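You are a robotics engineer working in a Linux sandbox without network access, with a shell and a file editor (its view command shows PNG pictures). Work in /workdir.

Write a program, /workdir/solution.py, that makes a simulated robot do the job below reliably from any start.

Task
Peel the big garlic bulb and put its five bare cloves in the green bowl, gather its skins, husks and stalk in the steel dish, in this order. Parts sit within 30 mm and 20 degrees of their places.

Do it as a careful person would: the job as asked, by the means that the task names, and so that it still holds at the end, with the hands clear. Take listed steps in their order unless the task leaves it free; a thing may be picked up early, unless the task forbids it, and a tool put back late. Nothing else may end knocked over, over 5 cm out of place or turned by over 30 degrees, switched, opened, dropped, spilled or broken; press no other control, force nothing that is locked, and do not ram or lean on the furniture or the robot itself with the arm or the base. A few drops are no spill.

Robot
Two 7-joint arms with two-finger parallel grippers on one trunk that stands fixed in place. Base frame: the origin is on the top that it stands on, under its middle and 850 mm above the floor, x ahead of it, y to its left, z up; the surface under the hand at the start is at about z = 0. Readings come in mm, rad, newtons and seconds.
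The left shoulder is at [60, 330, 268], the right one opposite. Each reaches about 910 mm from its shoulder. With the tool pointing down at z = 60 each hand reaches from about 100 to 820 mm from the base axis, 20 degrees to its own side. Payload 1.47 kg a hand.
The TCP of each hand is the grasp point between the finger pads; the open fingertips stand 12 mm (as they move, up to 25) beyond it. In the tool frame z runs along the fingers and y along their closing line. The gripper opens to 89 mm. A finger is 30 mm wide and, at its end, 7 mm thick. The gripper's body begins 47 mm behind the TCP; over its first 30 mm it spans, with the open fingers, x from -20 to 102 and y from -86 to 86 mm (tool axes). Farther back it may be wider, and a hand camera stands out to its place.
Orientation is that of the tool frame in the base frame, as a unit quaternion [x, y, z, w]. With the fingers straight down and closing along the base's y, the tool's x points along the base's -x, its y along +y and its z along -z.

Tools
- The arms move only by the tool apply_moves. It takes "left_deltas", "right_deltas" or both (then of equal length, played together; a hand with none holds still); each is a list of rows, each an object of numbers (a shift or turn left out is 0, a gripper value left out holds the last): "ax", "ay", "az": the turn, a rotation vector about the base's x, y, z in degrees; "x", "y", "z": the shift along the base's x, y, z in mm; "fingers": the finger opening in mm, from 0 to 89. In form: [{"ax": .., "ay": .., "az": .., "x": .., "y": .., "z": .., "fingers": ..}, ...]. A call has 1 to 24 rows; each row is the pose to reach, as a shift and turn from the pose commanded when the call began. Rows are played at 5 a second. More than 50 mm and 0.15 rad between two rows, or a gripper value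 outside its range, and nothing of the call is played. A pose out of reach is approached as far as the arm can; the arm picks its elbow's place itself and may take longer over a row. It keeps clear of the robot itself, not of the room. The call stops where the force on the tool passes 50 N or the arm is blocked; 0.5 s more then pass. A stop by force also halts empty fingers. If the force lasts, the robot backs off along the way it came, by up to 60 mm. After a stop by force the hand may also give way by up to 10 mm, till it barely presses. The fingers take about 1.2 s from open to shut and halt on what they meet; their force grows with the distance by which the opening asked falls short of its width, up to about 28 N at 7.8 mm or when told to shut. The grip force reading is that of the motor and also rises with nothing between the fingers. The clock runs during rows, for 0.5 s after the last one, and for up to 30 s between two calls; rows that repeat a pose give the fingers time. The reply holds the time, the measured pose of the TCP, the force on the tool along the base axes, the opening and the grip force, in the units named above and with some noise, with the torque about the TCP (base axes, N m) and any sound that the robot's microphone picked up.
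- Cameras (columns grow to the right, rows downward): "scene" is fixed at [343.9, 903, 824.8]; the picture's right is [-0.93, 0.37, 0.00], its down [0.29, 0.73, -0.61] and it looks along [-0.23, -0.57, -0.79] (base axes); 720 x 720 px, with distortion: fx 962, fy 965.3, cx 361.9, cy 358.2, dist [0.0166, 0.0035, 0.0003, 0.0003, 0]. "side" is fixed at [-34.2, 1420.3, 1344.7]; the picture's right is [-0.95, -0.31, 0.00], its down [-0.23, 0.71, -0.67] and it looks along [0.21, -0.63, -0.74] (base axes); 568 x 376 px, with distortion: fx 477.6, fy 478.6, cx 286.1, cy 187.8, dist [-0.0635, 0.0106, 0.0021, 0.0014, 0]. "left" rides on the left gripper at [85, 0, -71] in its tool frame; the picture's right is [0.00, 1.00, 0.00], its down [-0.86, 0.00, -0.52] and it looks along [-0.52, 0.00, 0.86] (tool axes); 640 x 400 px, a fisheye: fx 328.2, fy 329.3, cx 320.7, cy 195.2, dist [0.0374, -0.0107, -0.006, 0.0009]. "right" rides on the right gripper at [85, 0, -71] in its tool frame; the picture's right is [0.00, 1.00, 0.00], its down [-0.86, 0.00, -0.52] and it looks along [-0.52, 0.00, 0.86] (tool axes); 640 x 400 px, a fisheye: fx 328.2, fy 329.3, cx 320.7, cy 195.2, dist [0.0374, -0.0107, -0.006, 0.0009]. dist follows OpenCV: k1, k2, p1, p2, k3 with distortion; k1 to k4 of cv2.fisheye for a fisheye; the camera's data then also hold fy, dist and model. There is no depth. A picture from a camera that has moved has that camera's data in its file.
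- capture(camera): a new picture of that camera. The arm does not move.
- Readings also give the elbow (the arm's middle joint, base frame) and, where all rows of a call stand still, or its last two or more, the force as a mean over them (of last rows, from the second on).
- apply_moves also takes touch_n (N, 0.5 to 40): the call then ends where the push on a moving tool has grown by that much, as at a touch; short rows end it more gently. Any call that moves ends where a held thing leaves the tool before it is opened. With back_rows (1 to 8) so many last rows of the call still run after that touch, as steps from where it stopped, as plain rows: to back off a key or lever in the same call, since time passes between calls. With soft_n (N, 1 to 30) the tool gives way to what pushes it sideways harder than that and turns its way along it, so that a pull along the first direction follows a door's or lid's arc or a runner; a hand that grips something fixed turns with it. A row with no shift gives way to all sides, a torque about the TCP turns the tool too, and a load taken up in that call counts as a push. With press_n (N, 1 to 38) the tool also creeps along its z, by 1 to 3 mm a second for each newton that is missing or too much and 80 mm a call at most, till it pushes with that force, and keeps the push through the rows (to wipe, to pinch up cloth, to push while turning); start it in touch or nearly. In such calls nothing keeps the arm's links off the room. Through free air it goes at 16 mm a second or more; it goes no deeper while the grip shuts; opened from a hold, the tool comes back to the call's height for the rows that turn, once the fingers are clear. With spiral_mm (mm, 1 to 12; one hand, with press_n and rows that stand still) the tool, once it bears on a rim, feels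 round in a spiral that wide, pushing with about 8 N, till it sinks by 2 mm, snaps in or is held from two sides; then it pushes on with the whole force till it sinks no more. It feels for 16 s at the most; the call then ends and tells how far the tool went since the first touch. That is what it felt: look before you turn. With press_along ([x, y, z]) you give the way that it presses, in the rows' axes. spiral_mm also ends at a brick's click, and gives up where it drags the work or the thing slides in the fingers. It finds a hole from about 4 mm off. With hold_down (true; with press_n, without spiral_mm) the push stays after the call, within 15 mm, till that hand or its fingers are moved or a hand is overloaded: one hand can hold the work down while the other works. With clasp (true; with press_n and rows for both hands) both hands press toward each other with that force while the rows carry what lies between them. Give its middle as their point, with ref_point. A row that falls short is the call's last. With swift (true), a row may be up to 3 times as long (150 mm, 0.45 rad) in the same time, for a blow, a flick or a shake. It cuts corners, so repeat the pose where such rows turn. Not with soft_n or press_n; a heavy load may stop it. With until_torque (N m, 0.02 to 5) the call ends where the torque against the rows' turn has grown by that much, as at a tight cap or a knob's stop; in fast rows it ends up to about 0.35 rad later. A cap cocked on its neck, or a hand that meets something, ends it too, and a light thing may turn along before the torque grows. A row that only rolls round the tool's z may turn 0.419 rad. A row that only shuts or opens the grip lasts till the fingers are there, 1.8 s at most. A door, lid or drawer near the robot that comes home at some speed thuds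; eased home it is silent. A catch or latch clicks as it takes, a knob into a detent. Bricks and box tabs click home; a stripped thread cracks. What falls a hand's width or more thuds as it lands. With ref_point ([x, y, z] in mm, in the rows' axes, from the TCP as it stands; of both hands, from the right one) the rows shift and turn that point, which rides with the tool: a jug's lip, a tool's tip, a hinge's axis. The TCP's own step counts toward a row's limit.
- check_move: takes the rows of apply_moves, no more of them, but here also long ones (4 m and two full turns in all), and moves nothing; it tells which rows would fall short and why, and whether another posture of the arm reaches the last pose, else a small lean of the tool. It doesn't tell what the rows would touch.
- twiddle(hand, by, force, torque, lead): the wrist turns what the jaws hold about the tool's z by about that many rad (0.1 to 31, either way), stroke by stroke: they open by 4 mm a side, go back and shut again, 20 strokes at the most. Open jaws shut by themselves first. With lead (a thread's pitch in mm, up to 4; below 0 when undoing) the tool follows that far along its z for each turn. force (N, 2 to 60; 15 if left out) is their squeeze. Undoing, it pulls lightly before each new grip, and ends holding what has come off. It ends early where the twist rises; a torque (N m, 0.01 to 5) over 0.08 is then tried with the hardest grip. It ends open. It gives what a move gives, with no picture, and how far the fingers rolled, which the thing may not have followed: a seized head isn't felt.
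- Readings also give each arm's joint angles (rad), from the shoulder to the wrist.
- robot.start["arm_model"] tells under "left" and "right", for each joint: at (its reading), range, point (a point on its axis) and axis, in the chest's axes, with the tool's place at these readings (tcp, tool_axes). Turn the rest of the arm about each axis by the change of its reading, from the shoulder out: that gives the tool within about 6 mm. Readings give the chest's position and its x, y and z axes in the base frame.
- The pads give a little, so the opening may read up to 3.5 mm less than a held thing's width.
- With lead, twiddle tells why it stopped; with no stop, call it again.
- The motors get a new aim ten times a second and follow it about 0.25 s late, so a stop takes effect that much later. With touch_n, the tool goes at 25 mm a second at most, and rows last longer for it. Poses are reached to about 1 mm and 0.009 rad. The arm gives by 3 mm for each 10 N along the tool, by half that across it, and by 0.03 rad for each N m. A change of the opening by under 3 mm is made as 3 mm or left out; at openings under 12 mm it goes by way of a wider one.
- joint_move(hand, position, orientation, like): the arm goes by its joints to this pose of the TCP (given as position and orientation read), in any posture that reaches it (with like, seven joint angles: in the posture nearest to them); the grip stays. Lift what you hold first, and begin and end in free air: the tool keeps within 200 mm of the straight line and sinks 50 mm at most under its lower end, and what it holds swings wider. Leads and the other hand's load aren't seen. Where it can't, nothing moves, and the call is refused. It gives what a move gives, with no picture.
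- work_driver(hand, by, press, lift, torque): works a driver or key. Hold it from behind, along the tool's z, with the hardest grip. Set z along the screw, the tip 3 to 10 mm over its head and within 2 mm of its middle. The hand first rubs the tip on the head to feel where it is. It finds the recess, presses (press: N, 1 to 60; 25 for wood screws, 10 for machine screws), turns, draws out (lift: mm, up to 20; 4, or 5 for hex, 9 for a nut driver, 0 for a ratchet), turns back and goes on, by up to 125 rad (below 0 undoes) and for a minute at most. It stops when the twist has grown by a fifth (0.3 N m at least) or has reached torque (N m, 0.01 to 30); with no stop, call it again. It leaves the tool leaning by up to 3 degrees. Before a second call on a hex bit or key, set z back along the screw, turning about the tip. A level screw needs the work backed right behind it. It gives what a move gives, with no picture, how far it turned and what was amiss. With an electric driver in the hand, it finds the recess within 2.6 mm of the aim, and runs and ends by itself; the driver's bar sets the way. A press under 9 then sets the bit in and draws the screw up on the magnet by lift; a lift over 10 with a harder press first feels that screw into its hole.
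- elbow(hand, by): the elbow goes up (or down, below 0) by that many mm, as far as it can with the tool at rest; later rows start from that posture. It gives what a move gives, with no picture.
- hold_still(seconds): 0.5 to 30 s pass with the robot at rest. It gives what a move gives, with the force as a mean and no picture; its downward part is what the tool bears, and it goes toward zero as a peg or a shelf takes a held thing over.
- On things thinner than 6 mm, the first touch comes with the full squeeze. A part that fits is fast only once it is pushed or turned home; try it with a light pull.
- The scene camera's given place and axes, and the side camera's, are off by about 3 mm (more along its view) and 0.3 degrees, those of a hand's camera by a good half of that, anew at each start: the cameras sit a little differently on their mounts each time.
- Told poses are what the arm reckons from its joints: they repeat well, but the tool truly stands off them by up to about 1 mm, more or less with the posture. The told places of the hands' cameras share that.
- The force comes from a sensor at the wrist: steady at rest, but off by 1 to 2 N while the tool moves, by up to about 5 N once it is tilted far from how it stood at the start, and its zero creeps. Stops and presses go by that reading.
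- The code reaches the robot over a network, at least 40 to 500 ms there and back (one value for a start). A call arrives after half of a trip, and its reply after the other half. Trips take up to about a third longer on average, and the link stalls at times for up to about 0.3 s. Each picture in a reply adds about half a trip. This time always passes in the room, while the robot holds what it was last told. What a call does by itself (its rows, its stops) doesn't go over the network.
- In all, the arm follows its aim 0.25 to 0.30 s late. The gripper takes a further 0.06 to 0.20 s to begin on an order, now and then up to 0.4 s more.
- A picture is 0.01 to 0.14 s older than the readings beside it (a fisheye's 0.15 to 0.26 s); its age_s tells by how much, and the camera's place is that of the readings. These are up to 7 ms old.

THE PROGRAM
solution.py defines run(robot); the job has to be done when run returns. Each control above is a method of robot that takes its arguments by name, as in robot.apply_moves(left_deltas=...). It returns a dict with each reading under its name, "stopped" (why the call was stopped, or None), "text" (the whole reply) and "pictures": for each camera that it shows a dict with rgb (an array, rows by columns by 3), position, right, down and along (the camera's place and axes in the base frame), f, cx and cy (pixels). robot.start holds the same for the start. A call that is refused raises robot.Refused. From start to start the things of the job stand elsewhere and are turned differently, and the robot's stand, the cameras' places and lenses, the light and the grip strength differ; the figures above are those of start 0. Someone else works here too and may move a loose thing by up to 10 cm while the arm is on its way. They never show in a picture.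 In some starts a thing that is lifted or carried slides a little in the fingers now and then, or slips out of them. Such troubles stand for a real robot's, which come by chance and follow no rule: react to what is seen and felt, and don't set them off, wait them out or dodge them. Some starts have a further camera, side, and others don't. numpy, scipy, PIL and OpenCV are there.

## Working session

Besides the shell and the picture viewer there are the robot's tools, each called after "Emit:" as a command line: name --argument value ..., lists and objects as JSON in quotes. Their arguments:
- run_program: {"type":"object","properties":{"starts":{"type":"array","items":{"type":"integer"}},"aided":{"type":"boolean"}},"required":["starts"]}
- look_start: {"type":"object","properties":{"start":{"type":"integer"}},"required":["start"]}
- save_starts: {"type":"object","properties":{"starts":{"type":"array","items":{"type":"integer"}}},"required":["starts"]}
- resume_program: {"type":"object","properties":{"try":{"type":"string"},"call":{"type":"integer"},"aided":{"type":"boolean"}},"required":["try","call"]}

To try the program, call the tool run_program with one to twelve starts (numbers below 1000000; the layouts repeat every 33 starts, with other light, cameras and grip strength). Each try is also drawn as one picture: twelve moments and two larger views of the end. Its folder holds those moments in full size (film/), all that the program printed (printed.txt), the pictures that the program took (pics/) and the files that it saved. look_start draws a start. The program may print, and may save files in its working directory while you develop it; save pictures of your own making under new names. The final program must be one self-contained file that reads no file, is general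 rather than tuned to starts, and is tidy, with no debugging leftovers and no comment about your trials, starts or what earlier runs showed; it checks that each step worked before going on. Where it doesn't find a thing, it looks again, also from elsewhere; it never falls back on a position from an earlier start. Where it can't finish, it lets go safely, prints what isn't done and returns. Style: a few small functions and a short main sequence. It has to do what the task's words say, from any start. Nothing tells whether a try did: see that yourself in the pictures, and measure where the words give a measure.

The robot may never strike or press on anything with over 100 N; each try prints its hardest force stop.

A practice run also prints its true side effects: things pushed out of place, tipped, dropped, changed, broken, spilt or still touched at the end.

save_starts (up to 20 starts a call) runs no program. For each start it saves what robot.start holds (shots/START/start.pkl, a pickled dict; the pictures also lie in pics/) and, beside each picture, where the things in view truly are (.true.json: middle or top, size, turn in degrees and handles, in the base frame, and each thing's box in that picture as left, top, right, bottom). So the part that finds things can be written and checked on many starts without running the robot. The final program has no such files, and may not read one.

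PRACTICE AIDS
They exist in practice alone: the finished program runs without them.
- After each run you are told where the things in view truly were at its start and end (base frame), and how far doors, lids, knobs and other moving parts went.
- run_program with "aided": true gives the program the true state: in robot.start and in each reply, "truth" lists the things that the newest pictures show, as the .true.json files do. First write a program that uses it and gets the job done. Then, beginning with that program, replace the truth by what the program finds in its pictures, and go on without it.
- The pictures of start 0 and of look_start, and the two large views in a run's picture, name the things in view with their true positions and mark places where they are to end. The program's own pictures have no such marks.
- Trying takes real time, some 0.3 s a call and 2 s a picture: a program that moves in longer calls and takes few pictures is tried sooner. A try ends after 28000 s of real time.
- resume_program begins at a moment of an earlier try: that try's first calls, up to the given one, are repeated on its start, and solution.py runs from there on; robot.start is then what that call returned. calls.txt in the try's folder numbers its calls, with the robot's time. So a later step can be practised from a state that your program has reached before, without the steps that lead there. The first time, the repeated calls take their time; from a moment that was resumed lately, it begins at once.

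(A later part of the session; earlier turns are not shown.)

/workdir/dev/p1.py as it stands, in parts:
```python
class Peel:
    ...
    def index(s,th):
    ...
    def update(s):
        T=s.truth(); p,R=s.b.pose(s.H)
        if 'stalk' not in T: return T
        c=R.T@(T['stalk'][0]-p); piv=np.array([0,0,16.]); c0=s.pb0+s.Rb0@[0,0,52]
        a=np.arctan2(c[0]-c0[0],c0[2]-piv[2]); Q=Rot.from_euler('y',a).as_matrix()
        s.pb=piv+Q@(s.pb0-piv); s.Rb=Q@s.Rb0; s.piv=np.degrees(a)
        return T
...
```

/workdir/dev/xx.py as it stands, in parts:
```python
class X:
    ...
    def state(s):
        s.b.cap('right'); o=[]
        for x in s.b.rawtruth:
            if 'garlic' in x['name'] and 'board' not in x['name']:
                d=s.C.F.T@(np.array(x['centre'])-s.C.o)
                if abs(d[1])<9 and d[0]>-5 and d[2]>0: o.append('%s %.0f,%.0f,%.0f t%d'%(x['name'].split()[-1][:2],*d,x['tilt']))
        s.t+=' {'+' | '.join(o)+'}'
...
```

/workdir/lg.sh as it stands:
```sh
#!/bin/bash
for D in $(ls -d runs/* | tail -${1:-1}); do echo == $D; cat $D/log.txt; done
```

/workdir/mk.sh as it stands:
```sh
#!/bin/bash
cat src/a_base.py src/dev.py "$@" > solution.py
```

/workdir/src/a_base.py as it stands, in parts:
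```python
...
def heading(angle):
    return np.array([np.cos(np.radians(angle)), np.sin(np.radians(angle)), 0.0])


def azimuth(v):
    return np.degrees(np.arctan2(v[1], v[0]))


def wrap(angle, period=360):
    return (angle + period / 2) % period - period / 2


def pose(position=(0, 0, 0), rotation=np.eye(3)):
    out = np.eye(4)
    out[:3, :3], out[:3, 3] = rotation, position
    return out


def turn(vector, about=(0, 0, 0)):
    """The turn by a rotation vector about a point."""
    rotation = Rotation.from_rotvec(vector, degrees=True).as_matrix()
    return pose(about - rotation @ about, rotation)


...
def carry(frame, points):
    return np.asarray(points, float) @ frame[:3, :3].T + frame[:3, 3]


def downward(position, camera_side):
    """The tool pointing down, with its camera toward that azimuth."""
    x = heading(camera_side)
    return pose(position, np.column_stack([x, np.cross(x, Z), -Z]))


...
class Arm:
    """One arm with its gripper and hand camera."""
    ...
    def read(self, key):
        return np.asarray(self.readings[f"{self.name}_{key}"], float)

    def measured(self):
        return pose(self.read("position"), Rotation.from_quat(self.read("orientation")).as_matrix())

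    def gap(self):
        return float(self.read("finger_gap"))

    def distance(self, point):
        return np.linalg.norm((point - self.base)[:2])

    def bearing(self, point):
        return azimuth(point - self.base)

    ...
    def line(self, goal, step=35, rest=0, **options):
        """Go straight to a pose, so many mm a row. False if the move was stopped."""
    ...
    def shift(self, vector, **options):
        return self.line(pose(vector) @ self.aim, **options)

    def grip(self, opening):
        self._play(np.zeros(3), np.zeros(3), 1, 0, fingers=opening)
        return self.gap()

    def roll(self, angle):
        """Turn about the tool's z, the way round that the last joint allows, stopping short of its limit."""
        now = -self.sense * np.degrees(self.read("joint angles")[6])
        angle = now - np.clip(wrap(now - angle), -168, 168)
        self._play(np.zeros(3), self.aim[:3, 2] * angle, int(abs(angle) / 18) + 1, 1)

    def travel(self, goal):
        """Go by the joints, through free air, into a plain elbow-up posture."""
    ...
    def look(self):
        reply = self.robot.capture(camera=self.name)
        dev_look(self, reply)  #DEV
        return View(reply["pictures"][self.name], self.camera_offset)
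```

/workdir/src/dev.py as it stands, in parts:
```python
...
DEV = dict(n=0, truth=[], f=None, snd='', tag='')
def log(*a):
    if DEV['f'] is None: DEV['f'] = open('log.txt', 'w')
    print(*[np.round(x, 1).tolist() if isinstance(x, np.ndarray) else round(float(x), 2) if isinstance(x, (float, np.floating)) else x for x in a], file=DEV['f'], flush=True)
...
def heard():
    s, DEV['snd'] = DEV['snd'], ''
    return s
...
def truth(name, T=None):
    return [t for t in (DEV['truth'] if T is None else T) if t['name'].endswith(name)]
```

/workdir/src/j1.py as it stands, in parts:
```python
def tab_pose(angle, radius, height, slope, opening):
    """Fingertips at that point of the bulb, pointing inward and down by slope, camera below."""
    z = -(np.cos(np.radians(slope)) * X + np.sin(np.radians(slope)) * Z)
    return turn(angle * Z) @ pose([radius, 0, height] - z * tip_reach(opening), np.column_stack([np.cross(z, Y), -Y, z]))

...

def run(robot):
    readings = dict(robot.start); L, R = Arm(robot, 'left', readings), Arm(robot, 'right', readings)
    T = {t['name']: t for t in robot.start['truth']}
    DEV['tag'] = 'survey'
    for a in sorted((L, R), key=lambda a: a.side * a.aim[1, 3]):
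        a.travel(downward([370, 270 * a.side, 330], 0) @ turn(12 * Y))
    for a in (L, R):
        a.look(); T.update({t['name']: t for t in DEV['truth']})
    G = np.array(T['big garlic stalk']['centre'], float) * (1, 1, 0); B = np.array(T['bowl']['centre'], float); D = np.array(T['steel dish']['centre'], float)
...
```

```bash
cd /workdir; python3 - <<'E'
s=open('src/j1.py').read()
open('src/poses.py','w').write(s[:s.index('def run(robot)')])
E
cat > src/xs.py <<'E'
class S:
    """aided set-up: bulb picked and at the work pose"""
    def __init__(S_, robot, depth=103):
        c = S_; c.robot = robot; readings = c.readings = dict(robot.start); L, R = Arm(robot, 'left', readings), Arm(robot, 'right', readings)
        T = {t['name']: t for t in robot.start['truth']}
        for a in sorted((L, R), key=lambda a: a.side * a.aim[1, 3]):
            a.travel(downward([370, 270 * a.side, 330], 0) @ turn(12 * Y))
        if not all(k in T for k in ('big garlic stalk', 'bowl', 'steel dish')):
            for a in (L, R): a.look(); T.update({t['name']: t for t in DEV['truth']})
        G = c.G = np.array(T['big garlic stalk']['centre'], float) * (1, 1, 0); B = c.B = np.array(T['bowl']['centre'], float); D = c.D = np.array(T['steel dish']['centre'], float)
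        H, P = c.H, c.P = min(((L, R), (R, L)), key=lambda r: max(r[0].distance(G), r[1].distance(B) + 150)); s = c.s = H.side
        P.travel(downward([260, 510 * P.side, 300], 0))
        H.travel(downward(G + Z * 175, H.bearing(G) - 30))
        H.line(pose(G + Z * depth, H.aim[:3, :3]), step=15, rest=1, fingers=30); H.grip(0)
        c.hold = np.linalg.inv(H.measured()) @ pose(G) @ turn(T['big garlic stalk']['yaw'] * Z)
        H.shift(Z * 90, step=20)
        y = c.y = max(range(-100, 101, 20), key=lambda y: min(np.hypot(*(B[:2] - (350, y))) - 76, np.hypot(*(D[:2] - (350, y))) - 120, 90) - 0.1 * abs(y))
        c.lean = turn(-30 * s * X); c.n = c.lean[:3, 2]; c.u = -s * c.lean[:3, 1]; c.W = np.array([350, y, 112.]); H.travel(c.work()); log('holder', H.name, y)
    def work(c): return pose(c.W + c.n * (c.hold[2, 3] - 26), (c.lean @ downward([0, 0, 0], 0))[:3, :3])
    def bulb(c): return c.H.measured() @ c.hold
    def present(c, angle):
        H = c.H; d = H.aim[:3, :3].T @ (c.bulb()[:3, :3] @ heading(angle)); H.roll(wrap(azimuth(H.aim[:3, :3].T @ c.u) - azimuth(d)))
    def force(c): return (c.P.read('contact_force') - c.H.read('contact_force')) / 2
    def rel(c, names=('skin', 'husk', 'clove')):
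        out = ''
        for k in names:
            o = []
            for t in truth(k):
                d = carry(np.linalg.inv(c.bulb()), t['centre'])
                if t['centre'][2] > 70: o.append('%d' % (azimuth(d) % 360) if np.hypot(*d[:2]) < 26 and 15 < d[2] < 45 else 'H')
            out += ' %s:%s' % (k[0], ','.join(sorted(o)))
        return out
E
cat > src/x1.py <<'E'
def run(robot):
    c = S(robot); H, P, n = c.H, c.P, c.n
    for i, (kind, angle) in enumerate([('skin', 0), ('skin', 180)] + [('husk', 18 + 72 * k) for k in (2, 1, 0, 4, 3)]):
        geo, opening = ((25.5, 49, 25, 19), 29) if kind == 'skin' else ((11, 58, 15, 9), 15)
        c.present(angle); goal = c.bulb() @ tab_pose(angle, *geo); out = c.bulb()[:3, :3] @ heading(angle); v = np.cross(n, out)
        P.travel(goal @ pose(-45 * Z)); P.grip(opening)
        t = '%s%d' % (kind[0], angle); P.line(goal, step=8, rest=2); zero = c.force(); heard()
        f = lambda: ' [%.1f %.1f %.1f]%s' % (*(np.array([out, v, n]) @ (c.force() - zero)), heard())
        t += ' g%.1f' % P.grip(0) + f(); free = False
        for k in range(7):
            P.shift(out * 2.4, rest=2); t += ' O' + f()
            if (c.force() - zero) @ out > -1: free = True; break
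            P.line(pose(n * 0.35 * (k + 1)) @ goal, rest=2); t += ' B' + f()
        if not free and kind == 'husk': log(t, 'FAILED'); P.grip(opening); P.line(goal @ pose(-45 * Z), step=10); continue
        P.shift(out * 45, step=10); t += heard(); P.look(); log(t, c.rel())
        P.travel(downward([420, c.y - c.s * (130 + 25 * i), 110], P.bearing(c.W))); P.grip(40)
E
./mk.sh src/poses.py src/xs.py src/x1.py
```

```text
(no output)
```

Emit:
run_program --starts '[9,24,1,0]' --aided true

```text
start 9: the program ran to its end; ended at 202 s after 117 calls; force stops 0; side effects: big garlic is still touched; picture: runs/068_start9/film.png
truly, at the start (base frame, mm): bowl middle [217.0, -211.0, 34.0], turned -115.0 degrees; steel dish middle [254.0, 211.0, 30.0], turned 60.0 degrees; purple garlic husk middle [239.0, -25.0, 38.0], turned -78.0 degrees; purple garlic husk middle [245.0, -8.0, 38.0], turned -78.0 degrees; purple garlic husk middle [233.0, 6.0, 38.0], turned -78.0 degrees; purple garlic husk middle [212.0, -2.0, 38.0], turned -78.0 degrees; purple garlic husk middle [217.0, -27.0, 38.0], turned -78.0 degrees; big garlic skin middle [232.0, -27.0, 32.0], turned -78.0 degrees; big garlic skin middle [226.0, 4.0, 32.0], turned -78.0 degrees; big garlic stalk middle [229.0, -11.0, 52.0], turned -78.0 degrees; little garlic board middle [229.0, -11.0, 4.0], turned -78.0 degrees
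truly, at the end (base frame, mm): bowl middle [217.0, -211.0, 34.0], turned -115.0 degrees; big garlic clove middle [357.0, 10.0, 106.0], turned 27.0 degrees; big garlic clove middle [441.0, -262.0, 11.0], turned 159.0 degrees; big garlic clove middle [447.0, -227.0, 11.0], turned 94.0 degrees; steel dish middle [254.0, 211.0, 30.0], turned 60.0 degrees; purple garlic husk middle [486.0, -221.0, 5.0], turned -174.0 degrees; purple garlic husk middle [340.0, 18.0, 117.0], turned 28.0 degrees; purple garlic husk middle [331.0, 4.0, 126.0], turned 27.0 degrees; purple garlic husk middle [446.0, -259.0, 23.0], turned 161.0 degrees; purple garlic husk middle [451.0, -223.0, 23.0], turned 93.0 degrees; big garlic skin middle [465.0, -97.0, 14.0], turned 45.0 degrees; big garlic skin middle [442.0, -124.0, 18.0], turned -132.0 degrees; big garlic stalk middle [349.0, 13.0, 135.0], turned 27.0 degrees; little garlic board middle [229.0, -11.0, 4.0], turned -78.0 degrees

start 24: the program ran to its end; ended at 165 s after 95 calls; force stops 0; side effects: big garlic is still touched; picture: runs/068_start24/film.png
truly, at the start (base frame, mm): bowl middle [296.0, 290.0, 34.0], turned -18.0 degrees; steel dish middle [228.0, -170.0, 30.0], turned 156.0 degrees; purple garlic husk middle [224.0, 121.0, 38.0], turned 88.0 degrees; purple garlic husk middle [213.0, 106.0, 38.0], turned 88.0 degrees; purple garlic husk middle [222.0, 89.0, 38.0], turned 88.0 degrees; purple garlic husk middle [244.0, 91.0, 38.0], turned 88.0 degrees; purple garlic husk middle [245.0, 117.0, 38.0], turned 88.0 degrees; big garlic skin middle [230.0, 121.0, 32.0], turned 88.0 degrees; big garlic skin middle [229.0, 89.0, 32.0], turned 88.0 degrees; big garlic stalk middle [230.0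, 105.0, 52.0], turned 88.0 degrees; little garlic board middle [230.0, 105.0, 4.0], turned 88.0 degrees
truly, at the end (base frame, mm): bowl middle [296.0, 290.0, 34.0], turned -18.0 degrees; big garlic clove middle [432.0, 102.0, 13.0], turned -62.0 degrees; big garlic clove middle [358.0, -10.0, 106.0], turned -150.0 degrees; big garlic clove middle [438.0, 162.0, 12.0], turned 151.0 degrees; big garlic clove middle [352.0, 17.0, 121.0], turned -150.0 degrees; big garlic clove middle [332.0, 5.0, 115.0], turned -150.0 degrees; steel dish middle [228.0, -170.0, 30.0], turned 156.0 degrees; purple garlic husk middle [440.0, 98.0, 20.0], turned -62.0 degrees; purple garlic husk middle [359.0, -18.0, 116.0], turned -150.0 degrees; purple garlic husk middle [441.0, 158.0, 24.0], turned 152.0 degrees; purple garlic husk middle [270.0, -23.0, 3.0], turned -62.0 degrees; purple garlic husk middle [431.0, 9.0, 3.0], turned 117.0 degrees; big garlic skin middle [432.0, 95.0, 18.0], turned -62.0 degrees; big garlic skin middle [441.0, 139.0, 20.0], turned 97.0 degrees; big garlic stalk middle [349.0, -12.0, 135.0], turned -150.0 degrees; little garlic board middle [230.0, 105.0, 4.0], turned 88.0 degrees

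start 1: the program ran to its end; ended at 191 s after 92 calls; force stops 0; side effects: big garlic is still touched; picture: runs/068_start1/film.png
truly, at the start (base frame, mm): bowl middle [272.0, -340.0, 34.0], turned -83.0 degrees; steel dish middle [206.0, 88.0, 30.0], turned -23.0 degrees; purple garlic husk middle [206.0, -183.0, 38.0], turned -101.0 degrees; purple garlic husk middle [218.0, -169.0, 38.0], turned -101.0 degrees; purple garlic husk middle [212.0, -152.0, 38.0], turned -101.0 degrees; purple garlic husk middle [190.0, -151.0, 38.0], turned -101.0 degrees; purple garlic husk middle [185.0, -176.0, 38.0], turned -101.0 degrees; big garlic skin middle [199.0, -182.0, 32.0], turned -101.0 degrees; big garlic skin middle [205.0, -151.0, 32.0], turned -101.0 degrees; big garlic stalk middle [202.0, -166.0, 52.0], turned -101.0 degrees; little garlic board middle [202.0, -166.0, 4.0], turned -101.0 degrees
truly, at the end (base frame, mm): bowl middle [272.0, -340.0, 34.0], turned -83.0 degrees; big garlic clove middle [362.0, -67.0, 104.0], turned 30.0 degrees; big garlic clove middle [425.0, -214.0, 13.0], turned -137.0 degrees; big garlic clove middle [453.0, -309.0, 8.0], turned 141.0 degrees; steel dish middle [206.0, 88.0, 30.0], turned -23.0 degrees; purple garlic husk middle [466.0, -265.0, 5.0], turned -84.0 degrees; purple garlic husk middle [282.0, -55.0, 6.0], turned 97.0 degrees; purple garlic husk middle [434.0, -213.0, 20.0], turned -137.0 degrees; purple garlic husk middle [299.0, -62.0, 5.0], turned -170.0 degrees; purple garlic husk middle [463.0, -301.0, 3.0], turned 137.0 degrees; big garlic skin middle [467.0, -172.0, 14.0], turned 55.0 degrees; big garlic skin middle [427.0, -208.0, 18.0], turned -136.0 degrees;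 big garlic stalk middle [355.0, -64.0, 134.0], turned 30.0 degrees; little garlic board middle [202.0, -166.0, 4.0], turned -101.0 degrees

start 0: the program ran to its end; ended at 154 s after 89 calls; force stops 0; side effects: big garlic is still touched; picture: runs/068_start0/film.png
truly, at the start (base frame, mm): bowl middle [256.0, 72.0, 34.0], turned -173.0 degrees; big garlic clove middle [167.0, 275.0, 26.0], turned -82.0 degrees; big garlic clove middle [171.0, 252.0, 26.0], turned -82.0 degrees; steel dish middle [185.0, 521.0, 30.0], turned -138.0 degrees; purple garlic husk middle [192.0, 251.0, 38.0], turned -82.0 degrees; purple garlic husk middle [199.0, 268.0, 38.0], turned -82.0 degrees; purple garlic husk middle [187.0, 282.0, 38.0], turned -82.0 degrees; purple garlic husk middle [166.0, 276.0, 38.0], turned -82.0 degrees; purple garlic husk middle [170.0, 251.0, 38.0], turned -82.0 degrees; big garlic skin middle [185.0, 250.0, 32.0], turned -82.0 degrees; big garlic skin middle [180.0, 281.0, 32.0], turned -82.0 degrees; big garlic stalk middle [183.0, 266.0, 52.0], turned -82.0 degrees; little garlic board middle [183.0, 266.0, 4.0], turned -82.0 degrees
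truly, at the end (base frame, mm): bowl middle [256.0, 72.0, 34.0], turned -173.0 degrees; big garlic clove middle [358.0, -68.0, 106.0], turned 22.0 degrees; big garlic clove middle [341.0, -69.0, 106.0], turned 29.0 degrees; big garlic clove middle [333.0, -82.0, 113.0], turned 29.0 degrees; big garlic clove middle [347.0, -96.0, 121.0], turned 29.0 degrees; big garlic clove middle [367.0, -85.0, 115.0], turned 29.0 degrees; steel dish middle [185.0, 521.0, 30.0], turned -138.0 degrees; purple garlic husk middle [359.0, -60.0, 117.0], turned 23.0 degrees; purple garlic husk middle [429.0, -287.0, 9.0], turned -58.0 degrees; purple garlic husk middle [414.0, -270.0, 11.0], turned -71.0 degrees; purple garlic husk middle [472.0, -325.0, 4.0], turned 122.0 degrees; purple garlic husk middle [472.0, -297.0, 3.0], turned 131.0 degrees; big garlic skin middle [458.0, -178.0, 14.0], turned 42.0 degrees; big garlic skin middle [438.0, -219.0, 17.0], turned -89.0 degrees; big garlic stalk middle [349.0, -67.0, 134.0], turned 29.0 degrees; mortar middle [248.0, -612.0, 45.0], turned -90.0 degrees
```

```bash
cd /workdir; ./lg.sh 4 | cut -c1-420
```

```text
== runs/068_start0
holder left -80
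s0 g18.2 [-0.1 0.3 0.0] O [-0.2 -0.1 -0.0]<pop>  s:180,H h:156,228,24,309,89 c:228
s180 g18.6 [0.0 -0.2 0.1] O [0.0 0.0 0.0]<pop>  s:H h:153,22,229,311,89 c:228
h162 g8.7 [0.1 -0.1 -0.1]<pop> O [0.0 -0.1 -0.0]  s: h:22,227,310,89,H c:156,227,86
h90 g8.7 [-0.1 0.0 -0.1]<pop> O [-0.2 0.2 -0.3]  s: h:227,23,310,H c:155,229,23,89
h18 g8.7 [-0.0 -0.1 0.0] O [-2.3 -0.1 1.3] B [-0.2 -0.5 -0.0] O [-2.3 0.6 -0.3] B [0.2 -0.2 0.1] O [-2.3 0.6 -1.0] B [0.7 -0.3 -0.6]<pop, pop> O [-1.7 -0.0 1.5] B [0.2 -0.1 1.6] O [-1.7 -0.1 1.0] B [0.3 -0.5 0.1] O [-1.2 -0.2 0.5] B [0.2 -0.4 0.7] O [-1.6 0.1 0.7] B [0.2 -0.3 0.1] FAILED
h306 g8.7 [-0.1 0.1 0.1]<pop> O [-0.1 -0.1 -0.1]  s: h:225,23,H c:225,307
h234 g8.7 [0.1 -0.1 -0.1]<pop> O [0.1 -0.1 -0.1]  s: h:22,H c:151,225,304
== runs/068_start1
joint_move refused left it found no way there; nothing moved
holder left -80
s0 g18.3 [0.1 0.5 0.1]<pop> O [0.1 -0.0 0.0]  s:175,H h:151,227,27,314,90 c:
s180 g18.3 [0.0 -0.5 0.1] O [-2.4 -0.5 0.9] B [-0.4 -0.3 -0.3] O [-1.1 -0.3 0.4]<pop> B [0.3 -0.2 -0.1] O [-2.1 -0.3 0.5] B [0.6 -0.2 -0.1] O [-1.8 -0.4 0.3] B [0.7 -0.8 -0.4] O [-2.1 -0.8 0.1] B [0.3 -0.4 -1.5] O [-2.1 -0.5 0.1] B [0.4 -0.0 -1.4] O [-1.9 -0.4 -0.4] B [0.4 0.1 -1.8]<pop, snap, pop, thud>  s:H h:228,28,306,H c:
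h162 g0.0 [0.1 0.0 0.1] O [0.2 -0.1 -0.0]  s: h:227,29,306 c:101,220,302,32
h90 g0.0 [-0.3 -0.1 -0.0] O [-0.4 -0.2 0.0]  s: h:226,30,304 c:104,221,31
h18 g8.7 [0.0 0.3 0.0]<pop> O [-0.1 -0.2 0.0]  s: h:227,304,H c:104
h306 g8.7 [-0.0 0.0 -0.0]<pop, pop, thud> O [-0.1 0.0 -0.1]<pop>  s: h:H c:217,32
h234 g0.0 [0.0 0.0 0.0] O [-0.0 0.0 -0.0]  s: h: c:100,220,30
== runs/068_start24
holder right 0
s0 g18.7 [0.6 -0.5 -0.5] O [-0.9 -0.4 0.3]<pop, pop><snap, pop>  s:177,H h:151,230,318,85,H c:
s180 g18.7 [0.1 -0.1 0.0] O [0.1 -0.0 -0.2]<pop>  s:H h:155,226,92 c:
h162 g8.9 [-0.0 -0.0 0.1] O [-2.5 -0.1 0.7] B [-0.4 -0.2 0.1] O [-2.7 -0.5 0.3] B [-0.1 0.1 -0.5] O [-2.7 -0.6 -0.1] B [0.0 0.0 -0.1]<pop, pop> O [-0.0 -0.1 0.0]  s: h:90,H c:226,90
h90 g8.9 [-0.1 -0.3 0.1] O [-2.7 -0.9 0.2] B [0.2 -0.3 -0.6] O [-2.8 -1.0 -0.0] B [0.4 -0.2 -0.8] O [-2.1 0.2 1.3]<pop> B [0.4 0.4 1.0] O [-2.5 -0.4 0.8] B [0.2 0.1 0.5] O [-2.6 -0.3 0.7] B [0.1 0.2 0.1] O [-2.7 -0.6 0.0] B [0.0 0.1 0.0] O [-2.8 -0.6 -0.5] B [-0.2 0.1 -0.7] FAILED
h18 g0.0 [-0.3 0.2 -0.1] O [-0.3 0.2 -0.1]  s: h:87 c:227,311,87
h306 g0.0 [0.1 -0.0 -0.0] O [0.1 -0.2 -0.1]  s: h:85 c:229,309,85
h234 g0.0 [0.0 0.1 -0.1] O [0.1 0.1 -0.1]  s: h:87 c:226,307,88
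== runs/068_start9
holder left 0
s0 g18.9 [-0.1 0.3 0.2]<pop> O [-0.4 0.1 -0.1]  s:178,H h:154,227,23,311,88 c:
s180 g18.9 [0.2 0.1 0.2] O [-2.7 0.6 0.4] B [0.1 -0.1 0.2]<pop> O [-2.2 0.5 0.9] B [0.4 0.1 0.7] O [-1.9 0.3 0.5] B [0.1 0.4 0.3] O [-1.7 0.3 0.3] B [1.0 0.2 -0.7] O [-1.9 0.4 -0.6] B [0.9 -0.1 -1.5]<pop> O [-1.4 0.3 -0.8] B [0.9 -0.2 -1.8] O [-1.6 0.3 -1.0] B [0.8 0.0 -1.9]<pop, pop>  s:H h:156,224,24,308,92 c:
h162 g8.8 [-0.7 0.4 0.2] O [-2.8 0.6 0.4] B [-0.5 0.1 -0.1] O [-2.9 0.7 0.1] B [-0.2 0.8 -0.9] O [-3.2 0.8 -0.6] B [-0.3 0.3 -0.7] O [-2.2 0.6 -0.2] B [-0.1 0.5 -1.7] O [-2.5 0.7 -1.4] B [0.4 1.1 -2.9] O [-1.9 0.9 -2.8] B [0.2 0.2 -3.3] O [-1.9 0.5 -3.3] B [0.2 0.7 -4.0] FAILED
h90 g8.4 [-0.9 0.9 -0.3] O [-2.7 1.4 0.1] B [-0.1 1.2 -1.5] O [-2.8 1.3 -1.0] B [0.2 1.1 -1.5] O [-2.3 1.3 -2.0] B [0.2 0.7 -2.2] O [-2.3 0.9 -1.3] B [0.1 0.5 -2.2] O [-1.2 1.6 -2.0] B [0.1 1.3 -2.6] O [-1.9 1.1 -3.4] B [-0.3 1.1 -3.8] O [-1.8 1.6 -4.5] B [-0.3 1.4 -4.6] FAILED
h18 g8.8 [0.2 0.5 -0.0]<pop> O [-0.1 0.1 -0.2]  s: h:153,219,306,92,H c:306,31,96
h306 g8.8 [0.1 -0.0 0.1]<pop> O [-0.2 -0.0 0.0]<pop>  s: h:150,220,92,H c:218,29
h234 g8.8 [0.1 0.1 0.3] O [-1.9 0.2 0.2] B [1.0 0.0 -1.0] O [-1.6 0.2 -0.5] B [1.7 -0.1 -1.3] O [-0.7 0.0 -0.5]<pop>  s: h:152,91,H c:154,26
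```

```bash
cd /workdir; for d in 027 031 036 043 050 051 052; do echo == $d; cat runs/${d}_start9/log.txt | sed -E 's/ +/ /g; s/\| w [^|]*//; s/ l e.*M\[[^]]*\]//' | cut -c1-130; done
```

```text
== 027
[-0.5 0.8 -0.1] [0.6 0.2 0.2] [-0.1 0.3 0.2] []
[1. 0.6 0. ] [1.4 0. 0.4] [-1.9 1.2 1.3] []
[ 3.3 0.1 -1. ] [-0.4 0.7 0.5] [-0.3 0. 0.2] ['pop']
[ 3.6 0.8 -1.8] [-0.2 0.5 0.5] [-0. 0. 0.1] []
[ 5.9 0.3 -1.4] [-0.2 0.5 0.5] [ 0. -0.1 -0.1] []
[30. 0. -2.] [-0.2 0.5 0.5] [-0.3 0. -0.3] []
 cl r45 a6 z24 t30 | cl r15 a90 z26 t30 | hu r47 a7 z36 t30 | hu r16 a89 z39 t30 | hu r17 a155 z38 t30 | hu r20 a-130 z38 t30 | hu
== 031
down
2.5 r e[0.4 0.1 0.1] F[0.3 -0.5 1.5] M[0.0 0.04 -0.04] 0.0 
3.0 r e[0.4 0.1 0.6] F[0.4 -0.5 1.9] M[0.0 0.02 -0.06] 0.0 
3.5 r e[0.0 0.1 0.7] F[0.8 -0.5 2.6] M[0.0 0.05 -0.04] 0.0 ['snap'] 
back []
belly
2.0 r e[0.7 -0.2 0.1] F[0.5 0.0 0.5] M[0.0 -0.06 0.01] 0.0 
2.5 r e[0.6 0.4 0.5] F[0.6 0.2 0.2] M[0.01 -0.05 0.03] 0.0 
3.0 r e[0.6 -0.1 0.9] F[1.1 0.2 0.4] M[0.01 -0.07 -0.03] 0.0 
3.5 r e[1.1 -0.1 0.9] F[1.1 0.5 0.4] M[0.0 -0.06 0.01] 0.0 
4.0 r e[0.6 0.3 0.0] F[1.7 -0.5 0.7] M[0.0 -0.06 0.01] 0.0 ['pop'] 
back []
inward
7.5 r e[1.9 0.2 0.8] F[1.4 -0.4 0.4] M[0.0 0.04 -0.01] 0.0 
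back []
lateral
back []
up
back []
 hu r18 a23 z38 t30 | hu r16 a89 z39 t30 | hu r17 a156 z39 t30 | hu r20 a-130 z38 t30 | hu r20 a-49 z38 t30 | sk r16 a4 z32 t30 | 
== 036
0 d -0.1 0.6 0.1 | F -0.1 0.6 -0.0 | M -0.00 -0.01 -0.01
1 d -0.4 0.5 0.3 | F -0.1 0.4 0.4 | M 0.01 0.02 -0.04
2 d -0.2 0.4 0.4 | F -0.2 0.5 0.4 | M -0.01 0.08 -0.02
3 d -0.3 0.4 0.9 | F 0.1 0.1 0.4 | M -0.01 0.04 -0.02
4 d -0.7 0.6 1.2 | F 0.2 0.1 0.4 | M -0.02 0.02 -0.01
5 d -0.8 0.7 1.6 | F 0.2 -0.4 0.4 | M -0.01 0.05 -0.02
6 d -0.9 0.7 1.9 | F 0.3 -0.3 0.5 | M -0.00 0.04 -0.04
7 d -0.7 0.8 2.4 | F 0.2 -0.4 0.4 | M 0.01 0.04 -0.05
8 d -0.8 0.5 2.6 | F 0.9 0.7 -0.2 | M 0.01 -0.07 -0.06
9 d -1.0 0.3 2.9 | F 1.1 0.1 0.1 | M -0.01 0.00 -0.03
10 d -1.0 0.5 3.1 | F 0.8 -0.2 -0.0 | M 0.00 0.01 -0.06
 ~ 130.3 pop
11 d -2.0 0.4 5.0 | F -0.0 -0.3 0.8 | M -0.00 -0.04 -0.08
o1.5 d -1.0 0.7 4.9 | F -1.1 -0.3 1.4 | M -0.02 0.02 -0.05
o3 d 0.2 0.7 4.7 | F -1.7 -0.2 0.8 | M -0.01 0.00 -0.03
o5 d 2.1 0.9 5.1 | F -2.5 -0.2 1.5 | M -0.02 0.04 -0.02
o8 d 4.4 0.9 5.6 | F -2.9 -0.1 2.0 | M -0.01 0.02 -0.05
o14 d 7.7 0.6 5.5 | F -5.6 -0.3 3.0 | M -0.03 0.06 -0.03
 cl r144 a46 z-67 t85 | cl r19 a0 z29 t21 | cl r18 a58 z26 t31 | cl r16 a-132 z25 t31 | hu r152 a44 z-73 t85 | hu r22 a0 z40 t20 |
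== 043
 0.0 -0.6 0.0 d -0.1 0.6 0.1 | F -0.1 0.7 0.1 | M -0.01 0.00 0.00
 0.0 -1.2 0.0 d 0.3 0.3 -0.1 | F -0.1 2.3 -0.3 | M 0.02 0.02 -0.02
 0.0 -1.8 0.0 d 0.4 0.1 0.0 | F -0.2 2.5 -0.2 | M 0.03 0.02 -0.05
 0.0 -2.4 0.0 d 0.4 -0.1 0.0 | F -0.1 3.0 -0.4 | M 0.04 0.00 -0.08
 0.0 -3.0 0.0 d 0.5 -0.3 -0.2 | F -0.1 3.3 -0.6 | M 0.04 0.02 -0.11
 0.0 -3.6 0.0 d 0.3 -0.4 0.1 | F 0.1 4.1 -0.9 | M 0.05 0.02 -0.12
 ~ 124.3 pop
 1.0 -3.6 0.0 d 0.8 -4.1 -0.6 | F -0.2 -0.1 0.1 | M 0.00 0.01 -0.04
 2.5 -3.6 0.0 d 2.5 -2.9 0.2 | F -0.2 -0.2 0.2 | M 0.01 -0.01 -0.06
 4.5 -3.6 0.0 d 5.0 -2.6 -0.5 | F -0.1 -0.1 0.2 | M -0.00 -0.02 -0.02
 7.5 -3.6 0.0 d 7.3 -3.6 -0.8 | F -0.2 -0.1 0.2 | M 0.01 -0.02 -0.03
12.5 -3.6 0.0 d 12.9 -3.2 -0.9 | F -0.4 -0.2 -0.0 | M 0.01 0.02 -0.04
22.5 -3.6 0.0 d 23.1 -3.0 -0.8 | F -0.3 -0.1 0.4 | M 0.01 -0.06 0.01
 cl 37,-3,26 t30 y-180 | cl 6,15,26 t30 y180 | cl -15,-12,26 t30 y180 | hu 38,-3,38 t30 y-180 | hu 6,16,38 t30 y180 | hu -15,13,37
== 050
 ~ 52.5 pop
 0.0 1.1 d 0.2 -0.5 0.3 | F 0.1 0.9 -0.6 | M 0.02 -0.04 -0.05
 ~ 53.5 snap
 0.0 1.8 d 0.6 -0.3 0.1 | F -0.4 1.0 -1.4 | M 0.01 -0.08 -0.05
 ~ 54.4 pop, pop, pop, pop, pop
 0.0 2.5 d 0.3 0.6 1.9 | F -0.3 0.3 0.7 | M 0.04 -0.01 -0.03
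 0.0 3.2 d 0.6 -0.2 2.8 | F -1.2 0.9 -0.0 | M 0.03 0.02 -0.01
 0.0 3.9 d 0.6 -0.1 2.9 | F -1.3 0.9 -0.8 | M 0.01 0.00 -0.02
 0.0 4.6 d 0.6 -0.1 3.1 | F -1.2 0.6 -0.9 | M 0.02 0.00 -0.05
 0.0 5.3 d 1.1 0.1 3.3 | F -1.1 0.6 -1.6 | M 0.02 -0.03 -0.05
 0.0 6.0 d 0.6 -0.4 3.6 | F -0.9 1.5 -3.0 | M 0.04 -0.10 -0.08
 0.0 2.0 d 0.5 -0.4 2.9 | F -0.9 0.3 0.6 | M 0.04 0.06 -0.03
 ~ 61.2 snap
 0.0 -2.0 d 0.9 0.3 0.8 | F -1.1 -0.4 3.8 | M -0.01 0.18 0.01
 0.0 -6.0 d 0.7 0.6 -0.5 | F -1.1 -1.3 6.9 | M -0.02 0.21 0.04
 0.0 -8.5 d 0.4 0.9 -0.8 | F -1.1 -1.1 8.4 | M -0.01 0.28 0.05
 0.0 -9.7 d 0.2 0.8 -1.0 | F -1.3 -1.2 9.4 | M -0.03 0.28 0.10
 2.0 -10.2 d 0.6 1.0 -1.0 | F -2.9 -1.6 10.4 | M -0.03 0.31 0.07
 4.0 -9.9 d 1.2 0.7 -1.1 | F -4.8 -0.8 9.8 | M -0.02 0.33 0.03
 6.0 -10.1 d 1.7 0.7 -0.9 | F -6.4 -0.7 10.4 | M -0.04 0.28 0.09
 8.0 -9.8 d 2.0 0.7 -1.1 | F -7.2 -0.8 10.2 | M -0.04 0.37 0.08
10.0 -9.6 d 2.6 0.6 -0.9 | F -8.8 -0.3 10.1 | M -0.04 0.34 0.07
12.0 -9.5 d 2.8 0.8 -0.8 | F -10.0 -0.0 10.9 | M -0.04 0.31 0.07
14.0 -8.8 d 3.6 0.7 -0.4 | F -11.4 0.7 9.9 | M -0.02 0.33 0.02
16.0 -8.9 d 3.7 0.8 -0.6 | F -12.5 0.4 10.4 | M 0.02 0.37 0.01
18.0 -8.6 d 5.0 0.5 -0.8 | F -13.7 0.6 10.0 | M 0.03 0.39 -0.01
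 cl -4,5,24 t32 y-91 | cl 26,5,25 t30 y-90 | hu -3,-16,36 t32 y-91 | hu -5,6,36 t32 y-91 | hu 10,15,37 t32 y-88 | hu 23,-17,38 t31
== 051
 ~ 118.4 pop
 0.0 1.1 d -0.2 -0.1 0.8 | F 0.7 0.4 -0.6 | M -0.00 -0.01 0.01
 0.0 1.8 d 0.3 0.0 0.9 | F 1.2 0.1 -0.5 | M -0.01 -0.05 -0.03
 0.0 2.5 d 0.3 -0.1 1.1 | F 0.4 0.1 -1.5 | M -0.00 -0.05 -0.02
 0.0 -1.5 d 0.5 0.3 0.6 | F 0.7 -0.8 2.7 | M -0.02 0.03 -0.05
 0.0 -5.5 d -0.2 0.6 0.1 | F 0.2 -1.0 6.5 | M -0.02 0.12 -0.04
 ~ 123.2 snap
 0.0 -9.5 d -1.3 0.7 -1.7 | F -0.8 -1.8 8.7 | M -0.03 0.21 0.01
 0.0 -12.1 d -1.1 1.1 -1.7 | F -0.7 -2.1 11.2 | M -0.02 0.28 0.02
 2.0 -12.7 d -0.8 0.9 -2.2 | F -1.7 -1.9 11.4 | M -0.01 0.27 0.00
 4.0 -13.2 d -0.1 1.5 -2.2 | F -3.4 -1.9 12.3 | M 0.01 0.29 -0.03
 6.0 -13.0 d 0.3 1.0 -2.0 | F -5.0 -1.8 11.9 | M -0.00 0.28 -0.01
 8.0 -13.0 d 1.0 1.0 -2.3 | F -6.2 -1.4 11.6 | M -0.00 0.26 0.01
10.0 -13.3 d 1.4 1.3 -2.1 | F -7.3 -1.6 11.9 | M -0.01 0.29 0.00
12.0 -13.4 d 1.7 1.2 -1.8 | F -8.3 -1.5 12.0 | M 0.02 0.31 -0.03
14.0 -13.4 d 2.7 0.8 -2.6 | F -10.3 -0.9 12.3 | M -0.00 0.30 -0.02
16.0 -13.1 d 3.4 0.9 -2.3 | F -11.1 -0.4 12.2 | M 0.02 0.23 -0.01
18.0 -12.9 d 3.7 0.9 -1.9 | F -12.4 -0.2 12.0 | M 0.00 0.22 0.00
20.0 -12.9 d 5.3 0.7 -1.8 | F -13.4 -0.1 12.4 | M 0.01 0.23 -0.00
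22.0 -12.6 d 6.4 0.6 -1.6 | F -13.6 -0.3 12.4 | M 0.02 0.24 -0.03
24.0 -12.3 d 8.2 0.4 -1.4 | F -14.0 -0.2 12.7 | M 0.02 0.22 -0.02
 cl -0,-13,22 t34 y179 | cl 20,13,23 t34 y179 | cl 29,-2,23 t30 y179 | hu -2,12,33 t34 y179 | hu -3,-14,33 t34 y179 | hu 20,14,34 
== 052
(0, 0, 0) d 0.0 0.0 0.0 | F 0.1 -0.2 0.1 | M 0.01 0.01 -0.00
(2, 0, 0) d 2.1 -0.1 -0.0 | F -0.2 -0.2 0.1 | M 0.02 0.00 -0.03
(2, 0, -1.2) d 2.3 -0.9 -1.2 | F -0.1 -0.0 0.2 | M 0.00 -0.02 0.00
(2, 0, -2.4) d 2.4 -0.3 -2.0 | F 0.2 -0.3 0.9 | M 0.01 0.05 -0.00
(2, 0, 0) d 2.0 -0.4 -0.2 | F -0.1 0.0 0.1 | M 0.01 -0.02 0.01
(2, 1.5, 0) d 2.2 1.7 0.0 | F -0.1 -0.4 0.0 | M 0.03 0.01 -0.07
(2, 3, 0) d 2.2 3.0 -0.1 | F 0.0 -0.0 -0.0 | M 0.01 0.02 0.02
(2, 0, 0) d 2.2 -0.1 0.2 | F 0.0 -0.1 0.1 | M 0.01 0.03 0.01
(2, 0, 1.2) d 2.1 -0.4 2.0 | F 0.3 0.3 1.1 | M 0.01 0.04 0.00
(2, 0, 2.4) d 2.7 -0.8 1.8 | F 0.0 0.3 0.1 | M 0.01 0.03 0.02
(2, 0, 0) d 2.3 0.0 1.7 | F 0.2 -0.8 2.7 | M -0.01 0.08 -0.00
(4, 0, 0) d 4.0 -0.6 -1.0 | F 0.3 -0.1 -0.0 | M 0.00 0.03 0.02
 cl -15,-11,26 t30 y-180 | cl 14,1,26 t30 y-180 | cl 5,16,27 t30 y-180 | hu -16,-12,39 t30 y-180 | hu -16,14,39 t30 y-180 | hu 19,
```

```bash
cd /workdir; cat >> src/xs.py <<'E'
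    def save(c):
        d = dict(c.__dict__); d.pop('robot'); rb = c.H.robot; c.H.robot = c.P.robot = None
        pickle.dump({k: (dict(v.__dict__) if isinstance(v, Arm) else v) for k, v in d.items()}, open('state.pkl', 'wb')); c.H.robot = c.P.robot = rb
    @staticmethod
    def load(robot, run):
        c = S.__new__(S); c.__dict__.update(pickle.load(open('/workdir/runs/%s/state.pkl' % run, 'rb'))); c.robot = robot
        for k in 'HP':
            a = Arm.__new__(Arm); a.__dict__.update(getattr(c, k)); a.robot = robot; a.readings = c.readings; setattr(c, k, a)
        return c
    def aim(c, kind, angle, geo=None):
        c.geo, c.opening = ((25.5, 49, 25, 19), 29) if kind == 'skin' else ((11, 58, 15, 9), 15)
        if geo: c.geo = geo
        c.present(angle); c.Tb = c.bulb() @ turn(angle * Z); c.goal = c.Tb @ tab_pose(0, *c.geo); c.out, c.v = c.Tb[:3, 0], c.Tb[:3, 1]
        c.tip = carry(c.Tb, [c.geo[0] + 3, 0, c.geo[1] + 2])
        c.P.travel(c.goal @ pose(-45 * Z)); c.P.grip(c.opening); c.P.line(c.goal, step=8, rest=2); c.zero = c.force(); heard(); c.t = '%s%d' % (kind[0], angle)
    def F(c): return c.Tb[:3, :3].T @ (c.force() - c.zero)
    def f(c): return ' [%.1f %.1f %.1f]%s' % (*c.F(), heard())
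    def at(c, d=(0, 0, 0), r=(0, 0, 0)): return pose(c.Tb[:3, :3] @ d) @ turn(c.Tb[:3, :3] @ r, c.tip) @ c.goal
    def drop(c, i):
        c.P.shift(c.out * 45, step=10); c.t += heard(); c.P.look(); log(c.t, c.rel())
        c.P.travel(downward([420, c.y - c.s * (130 + 25 * i), 110], c.P.bearing(c.W))); c.P.grip(40); heard()
E
cat > src/x2.py <<'E'
def run(robot):
    c = S(robot); H, P = c.H, c.P
    for i, angle in enumerate((0, 180)):
        c.aim('skin', angle)
        for name, d, r, op in [('0', (0, 0, 0), (0, 0, 0), 29), ('v+', (0, 1.5, 0), (0, 0, 0), 29), ('v-', (0, -1.5, 0), (0, 0, 0), 29), ('V+', (0, 3, 0), (0, 0, 0), 29), ('V-', (0, -3, 0), (0, 0, 0), 29),
                               ('u+', (0, 0, 0), (4, 0, 0), 29), ('u-', (0, 0, 0), (-4, 0, 0), 29), ('n+', (0, 0, 0), (0, 0, 4), 29), ('n-', (0, 0, 0), (0, 0, -4), 29), ('wide', (0, 0, 0), (0, 0, 0), 45)]:
            P.line(c.at(d, r), rest=1); t = ''
            for k in range(3):
                P.grip(op) if k == 0 and op != 29 else 0
                t += ' | g%.1f' % P.grip(0) + c.f(); P.grip(op); t += ' o' + heard()
            log(angle, name, t)
            if P.gap() < 3: return
        P.line(c.goal, rest=1); P.grip(29)
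        for k in range(6):
            P.grip(0); c.t += ' g' + heard(); P.shift(c.out * 2.4 - c.n * .3, rest=2); c.t += c.f()
            if c.F()[0] > -1: break
            P.line(c.at((0, 1.5 * (-1) ** k, 0)), fingers=29, rest=2); c.t += ' o' + heard()
        c.drop(i)
    c.save()
E
./mk.sh src/poses.py src/xs.py src/x2.py
```

```text
(no output)
```

Emit:
run_program --starts '[9,24]' --aided true

```text
start 9: the program ran to its end; ended at 267 s after 174 calls; force stops 0; side effects: big garlic is still touched; picture: runs/069_start9/film.png
truly, at the start (base frame, mm): bowl middle [217.0, -211.0, 34.0], turned -115.0 degrees; steel dish middle [254.0, 211.0, 30.0], turned 60.0 degrees; purple garlic husk middle [239.0, -25.0, 38.0], turned -78.0 degrees; purple garlic husk middle [245.0, -8.0, 38.0], turned -78.0 degrees; purple garlic husk middle [233.0, 6.0, 38.0], turned -78.0 degrees; purple garlic husk middle [212.0, -2.0, 38.0], turned -78.0 degrees; purple garlic husk middle [217.0, -27.0, 38.0], turned -78.0 degrees; big garlic skin middle [232.0, -27.0, 32.0], turned -78.0 degrees; big garlic skin middle [226.0, 4.0, 32.0], turned -78.0 degrees; big garlic stalk middle [229.0, -11.0, 52.0], turned -78.0 degrees; little garlic board middle [229.0, -11.0, 4.0], turned -78.0 degrees
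truly, at the end (base frame, mm): bowl middle [217.0, -211.0, 34.0], turned -115.0 degrees; big garlic clove middle [335.0, 1.0, 112.0], turned 86.0 degrees; big garlic clove middle [343.0, -12.0, 119.0], turned 86.0 degrees; big garlic clove middle [365.0, 9.0, 107.0], turned 86.0 degrees; steel dish middle [254.0, 211.0, 30.0], turned 60.0 degrees; purple garlic husk middle [344.0, 20.0, 114.0], turned 86.0 degrees; purple garlic husk middle [334.0, 7.0, 122.0], turned 86.0 degrees; purple garlic husk middle [342.0, -8.0, 130.0], turned 86.0 degrees; purple garlic husk middle [363.0, -6.0, 129.0], turned 85.0 degrees; purple garlic husk middle [366.0, 15.0, 116.0], turned 85.0 degrees; big garlic skin middle [464.0, -93.0, 14.0], turned 56.0 degrees; big garlic skin middle [452.0, -118.0, 18.0], turned -121.0 degrees; big garlic stalk middle [350.0, 13.0, 135.0], turned 86.0 degrees; little garlic board middle [229.0, -11.0, 4.0], turned -78.0 degrees

start 24: the program ran to its end; ended at 266 s after 186 calls; force stops 0; side effects: big garlic is still touched; picture: runs/069_start24/film.png
truly, at the start (base frame, mm): bowl middle [296.0, 290.0, 34.0], turned -18.0 degrees; steel dish middle [228.0, -170.0, 30.0], turned 156.0 degrees; purple garlic husk middle [224.0, 121.0, 38.0], turned 88.0 degrees; purple garlic husk middle [213.0, 106.0, 38.0], turned 88.0 degrees; purple garlic husk middle [222.0, 89.0, 38.0], turned 88.0 degrees; purple garlic husk middle [244.0, 91.0, 38.0], turned 88.0 degrees; purple garlic husk middle [245.0, 117.0, 38.0], turned 88.0 degrees; big garlic skin middle [230.0, 121.0, 32.0], turned 88.0 degrees; big garlic skin middle [229.0, 89.0, 32.0], turned 88.0 degrees; big garlic stalk middle [230.0, 105.0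, 52.0], turned 88.0 degrees; little garlic board middle [230.0, 105.0, 4.0], turned 88.0 degrees
truly, at the end (base frame, mm): bowl middle [296.0, 290.0, 34.0], turned -18.0 degrees; big garlic clove middle [354.0, -13.0, 104.0], turned -97.0 degrees; big garlic clove middle [357.0, 12.0, 119.0], turned -97.0 degrees; big garlic clove middle [337.0, 11.0, 118.0], turned -97.0 degrees; steel dish middle [228.0, -170.0, 30.0], turned 156.0 degrees; purple garlic husk middle [355.0, -20.0, 114.0], turned -97.0 degrees; purple garlic husk middle [366.0, -7.0, 121.0], turned -98.0 degrees; purple garlic husk middle [358.0, 7.0, 129.0], turned -97.0 degrees; purple garlic husk middle [336.0, 7.0, 129.0], turned -97.0 degrees; purple garlic husk middle [333.0, -16.0, 117.0], turned -97.0 degrees; big garlic skin middle [455.0, 93.0, 14.0], turned -48.0 degrees; big garlic skin middle [435.0, 116.0, 19.0], turned 88.0 degrees; big garlic stalk middle [350.0, -13.0, 134.0], turned -97.0 degrees; little garlic board middle [230.0, 105.0, 4.0], turned 88.0 degrees
```

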